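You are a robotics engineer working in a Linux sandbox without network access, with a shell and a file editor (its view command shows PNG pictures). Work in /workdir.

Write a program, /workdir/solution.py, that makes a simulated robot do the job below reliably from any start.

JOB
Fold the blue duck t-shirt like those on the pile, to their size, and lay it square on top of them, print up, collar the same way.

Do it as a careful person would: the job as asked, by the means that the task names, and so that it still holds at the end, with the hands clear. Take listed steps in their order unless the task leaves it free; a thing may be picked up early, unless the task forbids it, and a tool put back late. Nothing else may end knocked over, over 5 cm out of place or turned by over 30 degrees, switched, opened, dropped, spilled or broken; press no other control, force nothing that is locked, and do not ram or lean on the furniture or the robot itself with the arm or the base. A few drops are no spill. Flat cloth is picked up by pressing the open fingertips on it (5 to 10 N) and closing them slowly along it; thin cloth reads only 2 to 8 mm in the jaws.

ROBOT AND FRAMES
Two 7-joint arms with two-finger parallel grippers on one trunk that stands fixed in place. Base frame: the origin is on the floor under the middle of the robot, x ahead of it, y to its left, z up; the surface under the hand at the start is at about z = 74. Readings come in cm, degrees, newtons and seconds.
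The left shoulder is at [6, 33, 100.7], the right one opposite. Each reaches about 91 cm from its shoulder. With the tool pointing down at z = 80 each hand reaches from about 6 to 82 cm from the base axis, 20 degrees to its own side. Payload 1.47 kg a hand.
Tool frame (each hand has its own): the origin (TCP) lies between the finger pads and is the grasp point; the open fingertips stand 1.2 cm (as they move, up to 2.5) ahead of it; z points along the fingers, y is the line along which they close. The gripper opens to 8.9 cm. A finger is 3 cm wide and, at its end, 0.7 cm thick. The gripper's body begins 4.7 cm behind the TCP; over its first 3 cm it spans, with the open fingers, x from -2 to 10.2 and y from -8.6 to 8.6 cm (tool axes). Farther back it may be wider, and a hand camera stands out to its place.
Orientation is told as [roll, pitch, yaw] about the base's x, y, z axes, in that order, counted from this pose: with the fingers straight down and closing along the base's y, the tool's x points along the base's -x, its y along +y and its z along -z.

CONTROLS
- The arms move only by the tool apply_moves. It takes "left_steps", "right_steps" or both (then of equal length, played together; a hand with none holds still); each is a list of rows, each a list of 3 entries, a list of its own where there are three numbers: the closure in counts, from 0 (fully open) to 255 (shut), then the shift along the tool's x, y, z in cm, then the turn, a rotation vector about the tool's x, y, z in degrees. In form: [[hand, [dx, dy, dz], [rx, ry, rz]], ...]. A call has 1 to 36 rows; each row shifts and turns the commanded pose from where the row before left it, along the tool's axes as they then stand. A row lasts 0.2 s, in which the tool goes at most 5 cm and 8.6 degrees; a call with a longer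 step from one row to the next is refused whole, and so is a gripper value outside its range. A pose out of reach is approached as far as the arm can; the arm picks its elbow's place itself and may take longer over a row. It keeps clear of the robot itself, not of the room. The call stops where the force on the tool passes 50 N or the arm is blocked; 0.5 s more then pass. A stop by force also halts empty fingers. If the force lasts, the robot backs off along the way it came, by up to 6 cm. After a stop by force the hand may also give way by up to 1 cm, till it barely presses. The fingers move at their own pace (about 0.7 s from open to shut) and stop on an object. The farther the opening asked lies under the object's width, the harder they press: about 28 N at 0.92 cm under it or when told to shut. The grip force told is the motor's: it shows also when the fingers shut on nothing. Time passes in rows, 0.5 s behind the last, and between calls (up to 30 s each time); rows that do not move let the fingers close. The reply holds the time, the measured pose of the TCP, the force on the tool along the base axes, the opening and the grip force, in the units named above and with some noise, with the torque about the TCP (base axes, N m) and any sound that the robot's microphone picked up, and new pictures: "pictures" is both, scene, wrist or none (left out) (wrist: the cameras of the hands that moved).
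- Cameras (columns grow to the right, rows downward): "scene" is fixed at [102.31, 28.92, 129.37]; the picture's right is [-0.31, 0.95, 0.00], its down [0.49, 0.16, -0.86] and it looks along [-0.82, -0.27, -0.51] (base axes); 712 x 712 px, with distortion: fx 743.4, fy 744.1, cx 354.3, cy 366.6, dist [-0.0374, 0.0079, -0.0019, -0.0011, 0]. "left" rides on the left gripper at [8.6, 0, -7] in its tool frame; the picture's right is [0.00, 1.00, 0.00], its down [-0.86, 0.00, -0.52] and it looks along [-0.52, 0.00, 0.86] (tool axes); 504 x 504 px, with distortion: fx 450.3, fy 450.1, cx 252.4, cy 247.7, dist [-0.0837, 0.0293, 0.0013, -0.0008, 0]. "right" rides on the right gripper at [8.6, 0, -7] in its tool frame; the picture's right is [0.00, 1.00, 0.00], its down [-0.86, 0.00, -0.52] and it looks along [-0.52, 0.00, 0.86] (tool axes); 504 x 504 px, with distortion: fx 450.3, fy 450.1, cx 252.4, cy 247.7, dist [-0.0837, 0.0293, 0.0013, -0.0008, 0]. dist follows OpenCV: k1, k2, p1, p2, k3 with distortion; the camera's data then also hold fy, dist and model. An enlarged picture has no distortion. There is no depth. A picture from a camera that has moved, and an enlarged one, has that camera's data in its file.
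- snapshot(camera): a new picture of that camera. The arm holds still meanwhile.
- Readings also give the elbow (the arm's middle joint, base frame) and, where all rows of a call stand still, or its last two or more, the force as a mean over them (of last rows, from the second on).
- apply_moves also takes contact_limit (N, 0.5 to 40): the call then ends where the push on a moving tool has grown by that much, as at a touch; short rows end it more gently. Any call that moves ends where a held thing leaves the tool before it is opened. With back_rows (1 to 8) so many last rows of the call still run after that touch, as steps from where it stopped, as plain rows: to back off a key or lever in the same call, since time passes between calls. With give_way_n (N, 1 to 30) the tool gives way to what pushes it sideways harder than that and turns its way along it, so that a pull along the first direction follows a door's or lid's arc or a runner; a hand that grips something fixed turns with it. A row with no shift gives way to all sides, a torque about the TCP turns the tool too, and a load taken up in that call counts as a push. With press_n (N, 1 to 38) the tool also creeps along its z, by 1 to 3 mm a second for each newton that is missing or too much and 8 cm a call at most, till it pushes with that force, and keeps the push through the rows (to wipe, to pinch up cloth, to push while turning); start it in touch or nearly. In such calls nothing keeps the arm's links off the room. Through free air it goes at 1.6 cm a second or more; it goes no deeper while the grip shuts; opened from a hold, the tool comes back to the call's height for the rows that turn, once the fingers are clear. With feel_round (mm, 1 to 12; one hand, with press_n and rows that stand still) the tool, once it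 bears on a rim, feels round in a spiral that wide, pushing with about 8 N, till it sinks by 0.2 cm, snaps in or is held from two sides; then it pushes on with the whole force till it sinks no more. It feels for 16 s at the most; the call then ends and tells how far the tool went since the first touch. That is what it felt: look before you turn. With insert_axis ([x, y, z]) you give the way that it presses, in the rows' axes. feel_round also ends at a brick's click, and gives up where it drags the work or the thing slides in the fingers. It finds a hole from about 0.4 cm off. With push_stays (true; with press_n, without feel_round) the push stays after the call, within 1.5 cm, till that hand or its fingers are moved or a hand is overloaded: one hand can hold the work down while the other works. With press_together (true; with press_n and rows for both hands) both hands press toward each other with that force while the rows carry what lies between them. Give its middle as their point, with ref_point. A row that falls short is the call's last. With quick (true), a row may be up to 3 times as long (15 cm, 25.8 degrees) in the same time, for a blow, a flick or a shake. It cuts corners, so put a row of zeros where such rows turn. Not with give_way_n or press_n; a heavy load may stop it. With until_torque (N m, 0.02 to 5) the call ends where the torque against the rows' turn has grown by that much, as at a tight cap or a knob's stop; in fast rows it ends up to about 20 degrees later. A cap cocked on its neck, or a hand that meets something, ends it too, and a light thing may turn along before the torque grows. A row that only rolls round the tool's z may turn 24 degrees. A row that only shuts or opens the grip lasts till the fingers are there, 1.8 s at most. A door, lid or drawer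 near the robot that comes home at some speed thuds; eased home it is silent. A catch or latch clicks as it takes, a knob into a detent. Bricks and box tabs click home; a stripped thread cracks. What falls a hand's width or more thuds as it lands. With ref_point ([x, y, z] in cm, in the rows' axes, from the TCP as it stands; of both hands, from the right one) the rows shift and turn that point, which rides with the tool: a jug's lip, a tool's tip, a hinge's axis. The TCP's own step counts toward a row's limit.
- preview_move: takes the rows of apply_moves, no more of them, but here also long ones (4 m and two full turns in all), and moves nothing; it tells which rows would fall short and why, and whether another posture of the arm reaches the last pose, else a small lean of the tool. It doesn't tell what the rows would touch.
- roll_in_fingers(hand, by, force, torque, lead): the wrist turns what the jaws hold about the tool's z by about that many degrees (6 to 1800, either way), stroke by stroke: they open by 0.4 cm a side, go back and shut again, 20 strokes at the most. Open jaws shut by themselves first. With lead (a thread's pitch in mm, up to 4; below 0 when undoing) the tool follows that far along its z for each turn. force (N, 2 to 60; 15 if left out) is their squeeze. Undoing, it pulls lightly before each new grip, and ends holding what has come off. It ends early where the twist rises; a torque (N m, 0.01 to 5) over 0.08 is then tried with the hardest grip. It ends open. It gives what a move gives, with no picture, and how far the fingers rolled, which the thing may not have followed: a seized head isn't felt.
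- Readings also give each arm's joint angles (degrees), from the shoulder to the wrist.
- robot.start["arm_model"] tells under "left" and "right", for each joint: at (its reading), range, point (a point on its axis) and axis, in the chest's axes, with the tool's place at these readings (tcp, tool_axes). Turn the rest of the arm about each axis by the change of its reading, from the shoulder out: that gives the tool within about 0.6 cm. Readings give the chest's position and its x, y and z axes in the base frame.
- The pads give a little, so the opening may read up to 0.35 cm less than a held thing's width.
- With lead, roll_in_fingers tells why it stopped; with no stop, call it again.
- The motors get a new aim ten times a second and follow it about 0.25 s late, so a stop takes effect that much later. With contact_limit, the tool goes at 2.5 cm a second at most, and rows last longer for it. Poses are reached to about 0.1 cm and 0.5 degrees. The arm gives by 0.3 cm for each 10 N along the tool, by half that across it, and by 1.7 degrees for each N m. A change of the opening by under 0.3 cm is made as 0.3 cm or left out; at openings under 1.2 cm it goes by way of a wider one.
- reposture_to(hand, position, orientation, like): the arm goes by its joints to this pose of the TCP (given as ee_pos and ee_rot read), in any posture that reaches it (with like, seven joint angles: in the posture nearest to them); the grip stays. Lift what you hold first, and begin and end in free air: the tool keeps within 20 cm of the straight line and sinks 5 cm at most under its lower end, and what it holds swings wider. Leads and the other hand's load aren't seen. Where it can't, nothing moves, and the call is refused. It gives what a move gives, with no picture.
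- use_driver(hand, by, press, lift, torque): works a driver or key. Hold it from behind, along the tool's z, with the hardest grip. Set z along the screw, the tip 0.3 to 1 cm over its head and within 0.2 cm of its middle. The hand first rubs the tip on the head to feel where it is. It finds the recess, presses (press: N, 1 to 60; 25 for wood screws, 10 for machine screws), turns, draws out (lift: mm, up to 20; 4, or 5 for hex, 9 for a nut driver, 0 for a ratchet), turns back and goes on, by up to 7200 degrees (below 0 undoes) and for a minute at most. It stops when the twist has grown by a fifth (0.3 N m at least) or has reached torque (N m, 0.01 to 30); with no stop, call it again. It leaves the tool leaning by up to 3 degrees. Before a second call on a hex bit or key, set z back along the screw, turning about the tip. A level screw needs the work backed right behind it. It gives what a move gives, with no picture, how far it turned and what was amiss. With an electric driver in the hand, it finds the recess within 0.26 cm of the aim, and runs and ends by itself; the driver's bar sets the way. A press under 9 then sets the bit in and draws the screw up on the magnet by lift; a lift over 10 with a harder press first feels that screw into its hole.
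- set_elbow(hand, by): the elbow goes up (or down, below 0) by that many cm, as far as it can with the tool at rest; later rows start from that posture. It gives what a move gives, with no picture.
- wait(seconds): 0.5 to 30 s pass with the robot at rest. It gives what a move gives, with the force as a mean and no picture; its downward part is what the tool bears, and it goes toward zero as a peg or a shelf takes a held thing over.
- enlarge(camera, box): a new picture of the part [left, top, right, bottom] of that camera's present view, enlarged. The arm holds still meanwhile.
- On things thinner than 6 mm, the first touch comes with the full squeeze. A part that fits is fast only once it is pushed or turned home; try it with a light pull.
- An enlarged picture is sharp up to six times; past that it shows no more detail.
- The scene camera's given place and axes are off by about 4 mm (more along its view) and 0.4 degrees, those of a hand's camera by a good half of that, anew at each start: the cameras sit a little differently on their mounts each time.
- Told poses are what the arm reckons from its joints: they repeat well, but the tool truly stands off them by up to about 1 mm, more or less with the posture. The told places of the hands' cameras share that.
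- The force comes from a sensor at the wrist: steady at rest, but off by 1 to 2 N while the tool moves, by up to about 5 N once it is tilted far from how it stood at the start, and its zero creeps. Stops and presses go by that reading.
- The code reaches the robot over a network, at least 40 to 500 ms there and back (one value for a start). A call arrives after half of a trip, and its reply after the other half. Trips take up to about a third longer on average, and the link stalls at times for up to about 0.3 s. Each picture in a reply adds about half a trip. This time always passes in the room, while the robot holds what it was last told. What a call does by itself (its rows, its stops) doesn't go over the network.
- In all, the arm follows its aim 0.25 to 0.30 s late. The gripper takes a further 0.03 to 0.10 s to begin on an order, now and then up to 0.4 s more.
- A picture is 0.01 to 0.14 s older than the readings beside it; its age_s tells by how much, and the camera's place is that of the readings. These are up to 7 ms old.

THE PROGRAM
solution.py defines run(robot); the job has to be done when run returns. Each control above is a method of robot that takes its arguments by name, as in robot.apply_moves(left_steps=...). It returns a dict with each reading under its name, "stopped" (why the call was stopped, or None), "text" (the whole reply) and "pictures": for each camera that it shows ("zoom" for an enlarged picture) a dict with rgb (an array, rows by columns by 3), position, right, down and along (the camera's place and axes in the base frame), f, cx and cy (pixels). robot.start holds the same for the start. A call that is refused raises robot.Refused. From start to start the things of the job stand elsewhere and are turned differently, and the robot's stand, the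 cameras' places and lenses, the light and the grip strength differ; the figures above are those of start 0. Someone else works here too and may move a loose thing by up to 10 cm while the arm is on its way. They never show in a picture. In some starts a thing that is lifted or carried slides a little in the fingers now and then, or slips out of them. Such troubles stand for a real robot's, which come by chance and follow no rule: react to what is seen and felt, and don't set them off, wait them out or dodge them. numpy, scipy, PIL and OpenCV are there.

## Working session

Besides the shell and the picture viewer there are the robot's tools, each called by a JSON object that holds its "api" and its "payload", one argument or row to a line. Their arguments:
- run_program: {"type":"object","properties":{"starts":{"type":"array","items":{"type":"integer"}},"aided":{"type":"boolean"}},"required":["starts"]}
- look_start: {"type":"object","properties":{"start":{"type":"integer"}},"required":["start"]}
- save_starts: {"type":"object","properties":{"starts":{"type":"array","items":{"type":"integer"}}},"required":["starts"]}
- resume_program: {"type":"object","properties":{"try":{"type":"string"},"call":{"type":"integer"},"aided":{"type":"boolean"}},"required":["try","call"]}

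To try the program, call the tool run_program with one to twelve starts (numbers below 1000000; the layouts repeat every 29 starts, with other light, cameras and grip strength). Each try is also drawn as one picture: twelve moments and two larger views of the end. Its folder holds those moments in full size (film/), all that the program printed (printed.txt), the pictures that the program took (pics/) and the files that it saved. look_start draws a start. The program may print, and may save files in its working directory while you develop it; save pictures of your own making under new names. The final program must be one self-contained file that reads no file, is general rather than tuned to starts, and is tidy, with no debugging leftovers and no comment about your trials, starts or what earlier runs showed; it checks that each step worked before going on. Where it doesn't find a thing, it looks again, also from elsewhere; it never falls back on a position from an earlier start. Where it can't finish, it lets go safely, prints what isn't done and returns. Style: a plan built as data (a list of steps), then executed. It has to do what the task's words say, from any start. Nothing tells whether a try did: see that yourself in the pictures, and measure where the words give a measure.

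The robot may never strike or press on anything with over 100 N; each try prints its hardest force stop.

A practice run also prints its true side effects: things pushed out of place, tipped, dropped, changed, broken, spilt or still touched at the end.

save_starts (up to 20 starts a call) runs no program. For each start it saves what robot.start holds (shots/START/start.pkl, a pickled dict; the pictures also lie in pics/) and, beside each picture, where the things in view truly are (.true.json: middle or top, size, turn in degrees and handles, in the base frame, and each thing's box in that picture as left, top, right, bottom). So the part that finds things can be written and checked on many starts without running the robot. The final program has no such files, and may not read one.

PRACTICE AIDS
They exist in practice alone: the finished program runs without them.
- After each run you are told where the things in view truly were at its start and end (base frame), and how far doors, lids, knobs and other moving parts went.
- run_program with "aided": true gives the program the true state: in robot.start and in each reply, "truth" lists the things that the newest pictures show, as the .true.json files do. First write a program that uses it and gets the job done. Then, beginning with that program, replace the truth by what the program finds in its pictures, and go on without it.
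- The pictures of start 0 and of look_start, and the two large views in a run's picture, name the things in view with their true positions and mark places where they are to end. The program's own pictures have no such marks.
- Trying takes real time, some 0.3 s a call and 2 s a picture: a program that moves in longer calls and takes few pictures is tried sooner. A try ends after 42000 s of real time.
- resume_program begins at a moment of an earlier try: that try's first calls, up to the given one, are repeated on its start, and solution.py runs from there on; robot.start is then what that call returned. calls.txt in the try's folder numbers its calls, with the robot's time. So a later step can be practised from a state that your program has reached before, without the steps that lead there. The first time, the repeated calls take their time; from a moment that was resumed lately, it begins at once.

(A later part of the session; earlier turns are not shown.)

View /workdir/tmp/a.png

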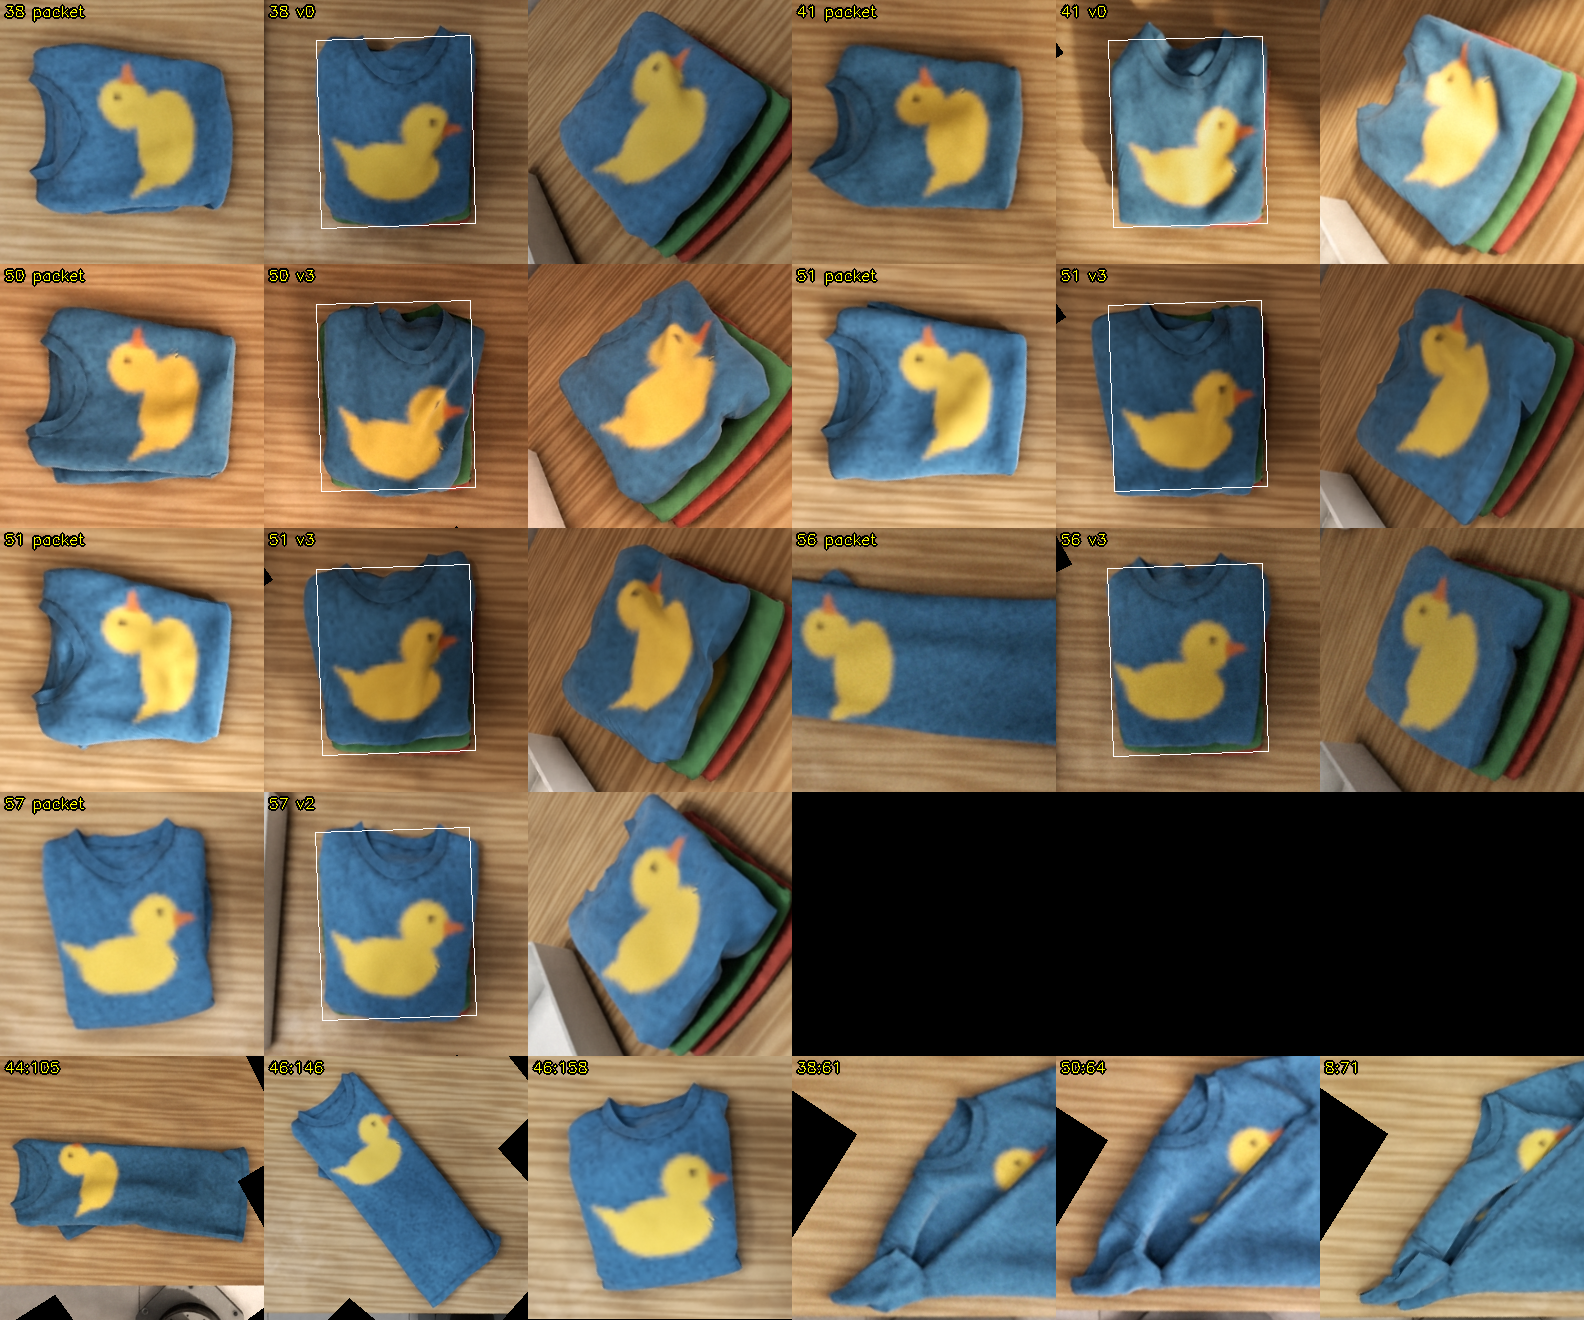

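```bash
cd /workdir; wc -l dev/*.py solution.py; cat dev/p1.py
```

```text
    46 dev/air.py
    31 dev/e2.py
    36 dev/e3.py
    56 dev/e4.py
    71 dev/e5.py
    55 dev/e6.py
    37 dev/e7.py
    68 dev/e8.py
    42 dev/k1.py
   232 dev/lib.py
   385 dev/p1.py
   246 dev/p2.py
   710 dev/p3.py
  1341 solution.py
  3356 total
"""Fold the blue duck t-shirt and lay it square on the pile.

The tray is slid aside to make room. The shirt is passed from corner to corner until its neck
shows, laid flat by the shoulders, folded at the sides and in half, and carried to the pile.
Then the tray goes back. Lengths are in cm, angles in degrees, places in the base frame.
"""
import re
from collections import namedtuple
from contextlib import suppress
from itertools import product

import cv2
import numpy as np
from scipy import ndimage
from scipy.spatial.transform import Rotation
import sys, time  # dev
T0 = time.time()  # dev
def log(*a):  # dev
    with open('log.txt', 'a') as f: print(*[np.round(x, 1).tolist() if isinstance(x, (np.ndarray, float)) else x for x in a], file=f)  # dev

HANDS = ('left', 'right')
OTHER = {'left': 'right', 'right': 'left'}
SIDE = {'left': 1, 'right': -1}
SHOULDER = {'left': np.array([6.0, 33.0, 100.7]), 'right': np.array([6.0, -33.0, 100.7])}
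DOWN = np.diag([-1.0, 1.0, -1.0])   # the tool's axes with the fingers straight down
OPEN = 8.9                          # widest opening
TIP = 2.45                          # from the TCP to the shut fingertips
UPRIGHT = np.zeros(2)
PPC = 8                             # pixels per cm in views from above

TRAY_SIZE = np.array([25.0, 32.0])
TRAY_HEIGHT = 6.5
BODY_WIDTH, BODY_LENGTH, NECK_WIDTH = 31.5, 42.5, 10.5
TOLERANCE = 2.5


class Setback(Exception):
    """A step did not have the result that it should have."""


class DeadEnd(Setback):
    """A step cannot get any further from how the shirt lies."""


# ---------------------------------------------------------------- plane geometry

def norm(v):
    return np.linalg.norm(v, axis=-1)


def unit(v):
    return np.asarray(v, float) / max(norm(v), 1e-9)


def heading(v):
    return np.degrees(np.arctan2(v[..., 1], v[..., 0]))


def towards(angle):
    return np.stack([np.cos(np.radians(angle)), np.sin(np.radians(angle))], -1)


def frame(angle):
    """Rows: the direction of that heading and the one to its left."""
    return towards(np.array([angle, angle + 90.0]))


def wrap(angle, period=360.0):
    return (angle + period / 2) % period - period / 2


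def excess(value, limit):
    return np.maximum(value - limit, 0.0)


# ---------------------------------------------------------------- tool poses
# A pose is [x, y, z, yaw, lean x, lean y]. The fingers close across the yaw's heading; the lean
# points the way the fingertips do, and its length is their angle from straight down.

def axes_of(pose):
    pose = np.asarray(pose, float)
    zero = np.zeros(pose.shape[:-1])
    lean = Rotation.from_rotvec(np.stack([pose[..., 5], -pose[..., 4], zero], -1), degrees=True)
    yaw = Rotation.from_rotvec(np.stack([zero, zero, pose[..., 3]], -1), degrees=True)
    return (lean * yaw).as_matrix() @ DOWN


def fingers(lean):
    """Direction of the fingers at a lean."""
    lean = np.radians(lean)
    angle = norm(lean)[..., None]
    return np.concatenate([lean * np.sinc(angle / np.pi), -np.cos(angle)], -1)


def outward(hand, point):
    return unit(np.asarray(point[:2]) - SHOULDER[hand][:2])


def radius(hand, point):
    return norm(np.asarray(point[:2]) - SHOULDER[hand][:2])


def easy_yaws(hand, point, yaw):
    """The two equivalent yaws that lie within the wrist's range, the more central one first."""
    middle = heading(outward(hand, point)) + 180 * SIDE[hand]
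    turn = wrap(yaw - middle, 180)
    return middle + turn, middle + turn - np.copysign(180, turn)


def lean_to_reach(hand, tips, lean, way, most):
    """Adds to a lean, along a direction, until the wrist is within the arm's reach."""
    leans = lean + np.arange(0, most + 1, 2.0)[:, None] * way
    along = fingers(leans)
    wrist = tips - (24.7 + TIP) * along - SHOULDER[hand]
    ahead = (wrist * along).sum(1)
    span = np.hypot(ahead, norm(wrist - along * ahead[:, None]) - 7.6)
    return leans[np.argmin(excess(span, 61.5))]


def tips_at(hand, point, z, yaw=None, lean=UPRIGHT):
    """Pose with the shut fingertips at a place, leaning outward as far as the reach asks."""
    tips = np.array([point[0], point[1], z])
    if yaw is None:
        yaw = heading(outward(hand, tips)) + 180 * SIDE[hand]
    lean = lean_to_reach(hand, tips, lean, outward(hand, tips), 80)
    return np.concatenate([tips - TIP * fingers(lean), [yaw], lean])


def view_pose(hand, point, z, target):
    """Pose with the TCP as near a place as it gets, and the hand's camera looking at a target."""
    out, farthest = outward(hand, point), 14 + np.sqrt(61 ** 2 - (z - 83.4) ** 2)
    point = SHOULDER[hand][:2] + out * np.clip(radius(hand, point), 38, farthest)
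    pose = np.r_[point, z, heading(out) + 180 * SIDE[hand], out * 31]
    for _ in range(6):
        axes = axes_of(pose)
        miss = unit(target - pose[:3] - axes @ [8.6, 0, -7]) - axes @ [-0.52, 0, 0.86]
        pose[4:] += np.degrees(miss[:2])
    return pose


def touching(point, z, yaw, lean, opening):
    """Pose with the fingertips about a point and their lowest corner at a height."""
    pose = np.r_[point, 0.0, yaw, lean]
    axes = axes_of(pose)
    length = np.sqrt(5.5 ** 2 - (opening / 2 - 0.92) ** 2) - 3.0
    pose[:2] -= axes[:2, 2] * length
    pose[2] = z + np.abs(axes[2]) @ [1.1, opening / 2 + 0.7, length]
    return pose


def hover(hand, pose, z):
    """A pose in free air over another one, drawn back toward the hand's own side."""
    back = outward(hand, pose) * np.clip(radius(hand, pose) - 45, 0, 12)
    return tips_at(hand, pose[:2] - back + [0, 5 * SIDE[hand]], z, pose[3])


def elbow_up(hand, pose):
    """Joint angles near which the arm stands upright in the plane through a pose."""
    bearing = heading(outward(hand, pose))
    return np.array([-SIDE[hand] * bearing, 0, 0, 110, 0, 55, SIDE[hand] * (pose[3] - bearing) - 180])


def shifted(poses, across=UPRIGHT, up=0.0):
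    return {hand: pose + np.r_[across, up, 0, 0, 0] for hand, pose in poses.items()}


# ---------------------------------------------------------------- the arms

# A straight move of the named hands: opening in cm (None keeps it), longest row, fewest rows.
Leg = namedtuple('Leg', 'poses opening step rows', defaults=(None, 4.8, 1))


class Chain:
    """Kinematics of one arm, for many postures at once."""

    def __init__(self, model, chest):
        self.zero, self.limits = np.radians(model['at']), np.radians(model['range'])
        self.points = np.array(model['point']) + chest
        self.axes = np.array(model['axis']) / norm(model['axis'])[:, None]
        self.tcp = np.array(model['tcp']) + chest
        self.tool = Rotation.from_matrix(np.transpose(model['tool_axes'])).as_matrix()

    def forward(self, joints):
        turn, shift = np.tile(np.eye(3), (len(joints), 1, 1)), np.zeros((len(joints), 3))
        points, axes = [], []
        for point, axis, angle in zip(self.points, self.axes, (joints - self.zero).T):
            points.append(turn @ point + shift)
            axes.append(turn @ axis)
            turn = turn @ Rotation.from_rotvec(angle[:, None] * axis).as_matrix()
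            shift = points[-1] - turn @ point
        return turn @ self.tcp + shift, turn @ self.tool, np.stack(points, 1), np.stack(axes, 1)

    def follow(self, joints, poses):
        """Least joint motion toward the poses; gives the joints, the miss and balls on the arm."""
        goal = axes_of(poses)
        for last in (False, False, True):
            tcp, tool, points, axes = self.forward(joints)
            twist = Rotation.from_matrix(goal @ tool.transpose(0, 2, 1)).as_rotvec()
            miss = np.concatenate([(poses[:, :3] - tcp) / 100, twist], 1)
            if last:
                return joints, norm(miss) * 100, self.balls(tcp, tool, points, axes)
            rates = np.concatenate([np.cross(axes, tcp[:, None] - points) / 100, axes], 2)
            square = rates.transpose(0, 2, 1) @ rates + 1e-4 * np.eye(6)
            change = (rates @ np.linalg.solve(square, miss[..., None]))[..., 0]
            joints = np.clip(joints + np.clip(change, -0.5, 0.5), *self.limits.T)

    @staticmethod
    def balls(tcp, tool, points, axes):
        def on_tool(*offset):
            return tcp + tool @ np.array(offset)
        wrist = points[:, 4]
        way = np.sign(((wrist - points[:, 3]) * axes[:, 4]).sum(1))[:, None]
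        crook = wrist - 22 * way * axes[:, 4]
        links = [(points[:, 0], points[:, 2], 5.5, 4), (points[:, 3], crook, 5.5, 2),
                 (crook, wrist, 4.8, 4), (on_tool(0, 0, -24.7), on_tool(0, 0, -9), 4.6, 4),
                 (on_tool(0, -4, -6), on_tool(0, 4, -6), 2.4, 2),
                 (on_tool(8.6, 0, -8), on_tool(5, 0, -10), 2.6, 2)]
        balls = [(a + (b - a) * t, size) for a, b, size, n in links for t in np.linspace(0, 1, n)]
        return np.stack([middle for middle, _ in balls], 1), np.array([size for _, size in balls])


class Arms:
    """Moves both hands along legs, and tells beforehand how well a way suits the arms."""

    def __init__(self, robot):
        self.robot, self.reply = robot, robot.start
        chest = np.array(robot.start['chest position'])
        self.chains = {hand: Chain(robot.start['arm_model'][hand], chest) for hand in HANDS}
        self.aim = {hand: self.measured(hand) for hand in HANDS}
        self.opening = dict.fromkeys(HANDS, OPEN)

    def measured(self, hand, near_yaw=None):
        place = np.array(self.reply[hand + '_ee_pos'])
        turn = Rotation.from_euler('xyz', self.reply[hand + '_ee_rot'], degrees=True)
        along = turn.apply([0, 0, -1])
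        lean = unit(along[:2]) * np.degrees(np.arccos(np.clip(-along[2], -1, 1)))
        level = Rotation.from_rotvec([-lean[1], lean[0], 0], degrees=True) * turn
        if near_yaw is None:
            last_joint = self.reply[hand + '_joint angles'][6]
            near_yaw = heading(outward(hand, place)) + SIDE[hand] * (last_joint + 175)
        return np.r_[place, near_yaw + wrap(heading(level.apply([1, 0, 0])) - near_yaw), lean]

    def track(self, legs):
        """Cuts legs into rows, each row given as a leg of its own."""
        at, rows = dict(self.aim), []
        for leg in legs:
            turn = 7.5 if leg.step <= 5 else 18.0
            moves = {hand: pose - at[hand] for hand, pose in leg.poses.items()}
            need = [max(norm(d[:3]) / leg.step, norm(d[3:]) / turn) for d in moves.values()]
            count = int(np.ceil(max(leg.rows, *need) - 1e-6))
            rows += [Leg({hand: at[hand] + d * (i + 1) / count for hand, d in moves.items()},
                         leg.opening, leg.step) for i in range(count)]
            at.update(leg.poses)
        return rows

    def go(self, legs, **options):
        """Plays the legs. Where a row falls short, the rest goes on from where the hands are."""
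        rows, shortfalls = self.track(legs), 0
        while rows:
            part, rows = rows[:36], rows[36:]
            steps = {hand: [] for hand in HANDS if any(hand in row.poses for row in part)}
            openings = []
            for row in part:
                if row.opening is not None:
                    self.opening.update(dict.fromkeys(row.poses, row.opening))
                openings.append(dict(self.opening))
                for hand in steps:
                    a, b = self.aim[hand], row.poses.get(hand, self.aim[hand])
                    back = axes_of(a).T
                    turn = Rotation.from_matrix(back @ axes_of(b)).as_rotvec(degrees=True)
                    steps[hand].append([int(round(255 * (1 - self.opening[hand] / OPEN))),
                                        (back @ (b[:3] - a[:3])).tolist(), turn.tolist()])
                    self.aim[hand] = b
            quick = {'quick': True} if any(row.step > 5 for row in part) else {}
            self.reply = self.robot.apply_moves(
                **{hand + '_steps': steps[hand] for hand in steps}, **quick, **options)
            self.say()  # dev
            short = re.search(r'out of reach.*?row (\d+)', self.reply['text'])
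            if short or self.reply['stopped']:
                done = min(int(short.group(1)), len(part)) if short else 0
                for hand in steps:
                    near = part[done - 1].poses.get(hand, self.aim[hand])[3] if short else None
                    self.aim[hand] = self.measured(hand, near)
                if self.reply['stopped']:
                    if 'contact_limit' in options:
                        return
                    raise Setback('a move was stopped: %s' % self.reply['stopped'])
                shortfalls += 1
                self.opening = openings[done - 1]
                if shortfalls > 4:
                    raise Setback('a move was out of reach')
                rows = self.track(part[done:] + rows)

    def say(self, tag=''):  # dev
        r = self.reply  # dev
        f = lambda v: '[' + ' '.join(f'{x:.1f}' for x in v) + ']'  # dev
        log(f"  {tag} t={r['time']} real={time.time() - T0:.0f}", r['stopped'] or '', *[f"{h[0].upper()} {f(r[h + '_ee_pos'])} Fz{r[h + '_wrist_force'][2]:.0f} o={r[h + '_opening']} j{np.round(r[h + '_joint angles']).astype(int)}" for h in HANDS])  # dev
        for l in r['text'].split('\n'):  # dev
            if not l.startswith(('time', 'left_', 'right_', 'chest', 'left joints', 'right joints')): log('    ', l[:220])  # dev

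    def settle(self, poses):
        """Brings the hands to poses in free air with the elbows up, whichever can go first."""
        waiting, refusals = list(poses), 0
        while waiting and refusals < 2:
            hand = waiting.pop(0)
            turn = Rotation.from_matrix(axes_of(poses[hand]) @ DOWN).as_euler('xyz', degrees=True)
            try:
                self.reply = self.robot.reposture_to(
                    hand=hand, position=poses[hand][:3].tolist(), orientation=turn.tolist(),
                    like=elbow_up(hand, poses[hand]).tolist())
                self.aim[hand] = self.measured(hand)
                self.say('settle')  # dev
            except self.robot.Refused:
                log('refused', hand, poses[hand], sys.exc_info()[1])  # dev
                refusals += 1
                waiting.append(hand)
        if waiting:
            self.go([Leg({hand: poses[hand] for hand in waiting})])

    def holding(self):
        return [hand for hand in HANDS
                if self.opening[hand] == 0 and self.reply[hand + '_opening'] > 0.12]

    def check_hold(self, hands):
        if set(hands) - set(self.holding()):
            raise Setback('the fingers hold nothing')

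    def picture(self, camera):
        return self.robot.snapshot(camera=camera)['pictures'][camera]

    def strain(self, ways, floor):
        """How near each way takes the arms to their limits; its first leg is where they settle."""
        joints, at, worst = {}, {}, 0.0
        for hand, chain in self.chains.items():
            at[hand] = np.array([way[0].poses.get(hand, self.aim[hand]) for way in ways])
            joints[hand] = np.radians([elbow_up(hand, pose) for pose in at[hand]])
            for _ in range(3):
                joints[hand] = chain.follow(joints[hand], at[hand])[0]
        for legs in zip(*ways):
            moves = {hand: np.array([leg.poses.get(hand, a) for leg, a in zip(legs, at[hand])])
                     - at[hand] for hand in HANDS}
            parts = int(1 + max(max(norm(d[:, :3]).max() / 5, norm(d[:, 3:]).max() / 12)
                                for d in moves.values()))
            for _ in range(parts):
                faults, balls = [], {}
                for hand, chain in self.chains.items():
                    at[hand] = at[hand] + moves[hand] / parts
                    before = joints[hand]
                    joints[hand], miss, balls[hand] = chain.follow(before, at[hand])
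                    middles, sizes = balls[hand]
                    room = np.minimum(joints[hand] - chain.limits[:, 0],
                                      chain.limits[:, 1] - joints[hand]).min(1)
                    post = middles[:, 9:] - SHOULDER[hand]
                    post[..., 2] = excess(post[..., 2], 0)
                    faults += [6 * excess(miss, 0.8), excess(14, np.degrees(room)) / 2,
                               excess(32, np.degrees(joints[hand][:, 3])) / 3,
                               excess(np.degrees(abs(joints[hand] - before)).max(1), 18) / 5,
                               excess(5, np.degrees(joints[hand][:, 5])) / 10,
                               3 * excess(floor(middles) + 1 + sizes, middles[..., 2]).max(1),
                               2 * excess(10, (norm(post) - sizes[9:]).min(1))]
                (a, a_size), (b, b_size) = balls.values()
                gap = (norm(a[:, :, None] - b[:, None]) - a_size[:, None] - b_size).min((1, 2))
                worst = np.maximum(worst, faults + [excess(6, gap) + 4 * excess(2.5, gap)])
        self.worst = worst  # dev
        return worst.sum(0)

    def choose(self, options, build, floor):
        """Rehearses the cheapest options (cost, arguments of build...) and gives the best one."""
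        options = sorted(options, key=lambda option: option[0])
        best_cost, best = np.inf, None
        for first in range(0, min(len(options), 720), 120):
            batch = options[first:first + 120]
            if batch[0][0] > best_cost - 3:
                break
            ways = [sum(build(*option[1:]), []) for option in batch]
            costs = self.strain(ways, floor) + [option[0] for option in batch]
            if costs.min() < best_cost:
                best_cost, best = costs.min(), batch[costs.argmin()]
                why = {int(k): round(float(v), 1) for k, v in enumerate(self.worst[:, costs.argmin()]) if v > 0.3}  # dev
        if best: log('choose', build.__qualname__.split('.')[1], len(options), first, 'cost', float(best[0]), 'strain', float(best_cost - best[0]), why, *best[1:])  # dev
        if best is None or best_cost - best[0] > 30:
            raise DeadEnd('the arms cannot reach that')
        return best[1:]
```

```bash
cd /workdir; cat dev/p2.py
```

```text
# ---------------------------------------------------------------- pictures

def project(picture, points):
    offset = points - picture['position']
    depth = offset @ picture['along']
    x, y = (offset @ picture[axis] / np.maximum(depth, 1e-3) for axis in ('right', 'down'))
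    r2 = x * x + y * y
    k1, k2, p1, p2, k3 = picture.get('dist', np.zeros(5))
    gain = 1 + r2 * (k1 + r2 * (k2 + r2 * k3))
    u = picture['f'] * (x * gain + 2 * p1 * x * y + p2 * (r2 + 2 * x * x)) + picture['cx']
    v = picture.get('fy', picture['f']) * (y * gain + p1 * (r2 + 2 * y * y) + 2 * p2 * x * y)
    return np.where((depth < 1) | (r2 > 1.2), -1e4, u), v + picture['cy']


def colours(picture):
    """Masks of wood, blue, yellow and green, judged against the wood's colour in that picture."""
    r, g, b = np.moveaxis(cv2.GaussianBlur(picture['rgb'], (0, 0), 0.7) + 1.0, -1, 0)
    warm = (r > g) & (b < 0.75 * r) & (b < 0.88 * g) & (r > 50)
    shades = np.stack([(g - b) / np.maximum(r - b, 1), b / g, b / r])
    hue, pale, cool = np.median(shades[:, warm], 1) if warm.mean() > 0.02 else (0.56, 0.68, 0.54)
    yellow = warm & (shades[0] > hue + 0.11) & (shades[1] < 0.86 * pale)
    return {'wood': (b / r < 0.5 * (cool + 0.88)) & (r > g) & (r > 30),
            'blue': (b - r > 0.22 * b + 4) & (b > 0.9 * g),
            'yellow': ndimage.binary_opening(yellow, iterations=2),
            'green': (g > 1.08 * r) & (g > 1.2 * b) & (g > 30)}


class TopView:
    """The colour masks of a hand camera's picture, laid out on a level square about a middle."""

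    def __init__(self, picture, middle, half, z):
        self.corner = np.asarray(middle, float) - half
        steps = np.arange(2 * half * PPC) / PPC
        x, y = np.meshgrid(*(self.corner[:, None] + steps), indexing='ij')
        u, v = np.float32(project(picture, np.stack([x, y, np.full_like(x, z)], -1)))
        rows, columns = picture['rgb'].shape[:2]
        own_fingers = (v > 0.6 * rows) & (abs(u - columns / 2) > 0.29 * columns)
        self.seen = (u > 1) & (u < columns - 2) & (v > 1) & (v < rows - 2) & ~own_fingers
        self.masks = {name: cv2.remap(np.float32(mask), u, v, cv2.INTER_LINEAR) * self.seen
                      for name, mask in colours(picture).items()}

    def places(self, mask):
        return self.corner + np.argwhere(mask) / PPC

    def sample(self, image, places):
        index = np.round((places - self.corner) * PPC).astype(int)
        index = np.clip(index, 0, len(image) - 1)
        return image[index[..., 0], index[..., 1]]


def largest(mask):
    labels, count = ndimage.label(mask)
    return labels == 1 + np.argmax(np.bincount(labels.ravel())[1:]) if count else mask


# The outline runs anticlockwise in steps of STRIDE; duck holds the places where the print shows.
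Cloth = namedtuple('Cloth', 'outline middle area duck whole')
STRIDE = 0.25


def find_cloth(pictures, middle, z, colour='blue', half=44):
    """The garment of that colour as one or two pictures show it from above, or None."""
    views = [TopView(picture, middle, half, z) for picture in pictures]
    layers = [np.stack([np.maximum(view.masks[colour], view.masks['yellow']),
                        view.masks['yellow'], view.masks[colour], view.seen]) for view in views]
    if len(layers) == 2:
        a, b = (layer[:, ::2, ::2] for layer in layers)

        def misfit(shift):
            cloth, seen = np.roll(b[[0, 3]], shift, (1, 2))
            return (abs(a[0] - cloth) * a[3] * seen).sum() + norm(shift)
        shift = np.array(min(product(range(-4, 5), repeat=2), key=misfit))
        layers = [np.roll(layers[0], -shift, (1, 2)), np.roll(layers[1], shift, (1, 2))]
    cloth, duck, plain, seen = np.sum(layers, 0)
    mask = cv2.GaussianBlur(cloth / np.maximum(seen, 1), (0, 0), 1.0) > 0.5
    mask = ndimage.binary_closing(mask, iterations=PPC // 2)
    labels, count = ndimage.label(mask)
    weights = ndimage.sum(plain / np.maximum(seen, 1), labels, range(1, count + 1))
    if count == 0 or weights.max() < 25 * PPC ** 2:
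        return None
    mask = ndimage.binary_fill_holes(labels == 1 + np.argmax(weights))
    contours = cv2.findContours(np.uint8(mask), cv2.RETR_EXTERNAL, cv2.CHAIN_APPROX_NONE)[0]
    points = views[0].corner + max(contours, key=len)[:, 0, ::-1] / PPC
    if cv2.contourArea(np.float32(points), True) < 0:
        points = points[::-1]
    points = ndimage.gaussian_filter1d(points, 1.2, axis=0, mode='wrap')
    along = np.r_[0, np.cumsum(norm(np.diff(points, axis=0)))]
    marks = np.arange(0, along[-1], STRIDE)
    outline = np.stack([np.interp(marks, along, axis) for axis in points.T], 1)
    hidden = ndimage.binary_dilation(seen == 0, iterations=3, border_value=1)
    return Cloth(outline, views[0].places(mask).mean(0), mask.sum() / PPC ** 2,
                 views[0].places(mask & (duck > 0.5 * seen)), not (mask & hidden).any())


def find_height(pictures, middle, z, colour):
    """How high a garment's print lies, from two pictures of it; z is a first guess."""
    ducks = [find_cloth([picture], middle, z, colour).duck.mean(0) for picture in pictures]
    slopes = [(picture['position'][:2] - duck) / (picture['position'][2] - z)
              for picture, duck in zip(pictures, ducks)]
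    parallax = slopes[0] - slopes[1]
    return z + (ducks[1] - ducks[0]) @ parallax / (parallax @ parallax)


def find_edges(pictures, inside, z):
    """The table's front edge (x) and left edge (y), going out from a place on it."""
    views = [TopView(picture, inside, 50, z) for picture in pictures]
    wood = sum(view.masks['wood'] for view in views) / np.maximum(sum(v.seen for v in views), 1)
    top = largest(ndimage.binary_opening(wood > 0.5, iterations=4))
    rows, columns = (top.sum(axis) > 25 * PPC for axis in (1, 0))
    if not (rows.any() and columns.any()):
        raise Setback('the table is not in view')
    front = np.median(top.argmax(0)[columns])
    left = len(top) - 1 - np.median(top[:, ::-1].argmax(1)[rows])
    return views[0].corner + np.array([front, left]) / PPC


def find_tray(pictures, near, rim):
    """The tray's middle and the heading of its right wall's normal, from the rim's outer edge."""
    views = [TopView(picture, near, 42, rim) for picture in pictures]
    normals = np.repeat(towards(np.arange(4) * 90.0), 12, 0)
    run = np.tile(np.linspace(-0.85, 0.85, 12), 4)[:, None]
    edge = (normals + run * normals[:, ::-1]) * TRAY_SIZE / 2
    best = np.r_[near, -90.0]
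    for reach, spacing, swing, tick, band in ((14, 1.0, 90, 4, 1.0), (1.2, 0.2, 4, 0.5, 0.4)):
        offsets = np.arange(-reach, reach + 0.01, spacing)
        middles = best[:2] + np.array(list(product(offsets, offsets)))
        woods = [cv2.GaussianBlur(view.masks['wood'], (0, 0), band * PPC / 2) for view in views]
        fits = []
        for angle in best[2] + np.arange(-swing, swing, tick):
            points, out = middles[:, None] + edge @ frame(angle), normals @ frame(angle)
            score = 0.0
            for view, wood, picture in zip(views, woods, pictures):
                # A wall that faces the camera hides the wood beside its rim.
                clear = ((points - picture['position'][:2]) * out).sum(-1) > -1
                clear &= view.sample(view.seen, points - out * band)
                step = view.sample(wood, points + out * band) - view.sample(wood, points - out * band)
                score = score + (step * clear).mean(1)
            fits.append((score.max(), *middles[score.argmax()], angle))
        score, *best = max(fits)
        best = np.array(best)
    log('tray', best, 'score', round(float(score), 2))  # dev
    if score < 0.15 * len(views):
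        raise Setback('the tray is not in view')
    return np.r_[best[:2], wrap(best[2] + 90, 180) - 90]


# ---------------------------------------------------------------- reading an outline

# heading points from the body to the collar; ends are the outline's indices of the two corners.
Neck = namedtuple('Neck', 'misfit middle heading ends')
# bulge is how far anything sticks out of the rectangle, fill the share of it that is covered.
Box = namedtuple('Box', 'middle heading length width bulge fill')


def find_neck(cloth, shoulders=True):
    """The best notch between two sharp corners, with a sloping shoulder on either side."""
    points = cloth.outline
    count = len(points)
    turn = wrap(heading(np.roll(points, -4, 0) - points) - heading(points - np.roll(points, 4, 0)))
    corners = np.flatnonzero((turn > 25) & (turn == ndimage.maximum_filter1d(turn, 7, mode='wrap')))
    best = Neck(np.inf, None, None, None)
    for i, j in product(corners, corners):
        run, chord = (j - i) % count, norm(points[j] - points[i])
        if run * STRIDE > 17 or not 7 < chord < 13:
            continue
        middle, angle = (points[i] + points[j]) / 2, heading(points[j] - points[i]) - 90
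        up, across = frame(angle) @ (points[(i + np.arange(-32, run + 33)) % count] - middle).T
        shape = np.clip(1 - (2 * across[32:-32] / chord) ** 2, 0, 1) ** 0.8
        depth = -(up[32:-32] @ shape) / (shape @ shape)
        misfit = ((np.std(up[32:-32] + depth * shape) / 0.3) ** 2 + ((chord - NECK_WIDTH) / 1.5) ** 2
                  + (excess(1.2, depth) / 0.3) ** 2 + (excess(depth, 2.4) / 0.8) ** 2
                  + (excess(60, turn[[i, j]]) ** 2).sum() / 25 ** 2)
        for part, way in ((slice(24, None, -1), -1), (slice(-25, None), 1)) if shoulders else ():
            line = np.stack([across[part] * way, -up[part]], 1)
            slope = heading(line[-1] - line[0])
            misfit += min((excess(abs(slope - 27), 10) / 12) ** 2
                          + (np.std(line @ towards(slope + 90)) / 0.35) ** 2
                          + (excess(abs(line[0, 1] - 1.3), 0.6) / 0.5) ** 2, 5)
        if misfit < best.misfit:
            best = Neck(misfit, middle, angle, (i, j))
    return best


def cuts(points, stations):
    """Where an outline crosses given values of its first coordinate: lowest and highest second."""
    near = abs(points[:, 0] - np.asarray(stations)[:, None]) < 0.4
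    low = np.where(near, points[:, 1], np.inf).min(1)
    high = np.where(near, points[:, 1], -np.inf).max(1)
    return np.where(near.any(1), [low, high], 0.0)


def find_box(cloth, about):
    """The rectangle along a folded garment's sides, with its heading near a given one."""
    steps = np.roll(cloth.outline, -6, 0) - np.roll(cloth.outline, 6, 0)
    angle = about
    for window in (35, 15, 8):
        off = wrap(heading(steps) - angle, 90)
        angle += np.mean(off[abs(off) < window]) if (abs(off) < window).any() else 0
    points = cloth.outline @ frame(angle).T
    first, last = points.min(0), points.max(0)
    stations = first + np.linspace(0.15, 0.85, 15)[:, None] * (last - first)
    right, left = np.median(cuts(points, stations[:, 0]), 1)
    low = np.array([np.median(cuts(points[:, ::-1], stations[:, 1])[0]), right])
    high = np.array([np.percentile(points[:, 0], 99), left])
    return Box((low + high) / 2 @ frame(angle), angle, *(high - low),
               max(*(last - high), *(low - first)), cloth.area / np.prod(high - low))


def find_hem(cloth, neck, front):
    """The hem's right and left corner if the shirt's body lies flat, else None.

    What hangs over the table's front edge is left out of the measure.
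    """
    def on_table(up, across):
        places = neck.middle + np.stack(np.broadcast_arrays(up, across), -1) @ frame(angle)
        return places[..., 0] > front + 1
    angle, down, half = neck.heading, -np.array([27.0, 30, 33, 36]), BODY_WIDTH / 2
    for _ in range(3):
        points = (cloth.outline - neck.middle) @ frame(angle).T
        sides = cuts(points, down)
        known = on_table(down, sides)
        if not known.any():
            return None
        middles = (sides + [[half], [-half]])[known]
        angle -= np.degrees(np.arctan2(middles.mean(), -down.mean()))
    across = middles.mean() + np.array([-12, -8, -4, 0, 4, 8, 12])
    ends = cuts(points[:, ::-1], across)[0]
    hem = on_table(ends, across)
    log('flat', float(angle), 'skew', float(wrap(angle - neck.heading)), 'sides', sides, known.sum(), 'ends', ends, hem.sum())  # dev
    if hem.sum() < 3:
        return None
    line = np.polyfit(across[hem], ends[hem], 1)
    if (abs(np.polyval(line, across) - ends)[hem].max() > 1.5 or abs(line[0]) > 0.3
            or abs(ends[hem].min() + BODY_LENGTH) > 3 or abs(middles - middles.mean()).max() > 1.8
            or abs(wrap(angle - neck.heading)) > 15):
        return None
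    corners = middles.mean() + np.array([-half, half])
    return neck.middle + np.stack([np.polyval(line, corners), corners], 1) @ frame(angle)


def find_tip(points, way):
    """The outline's farthest point in a direction, and the direction from there into the cloth."""
    tip = points[np.argmax(points @ way)]
    return tip, unit(unit(points[norm(points - tip) < 5].mean(0) - tip) - 0.3 * way)
```

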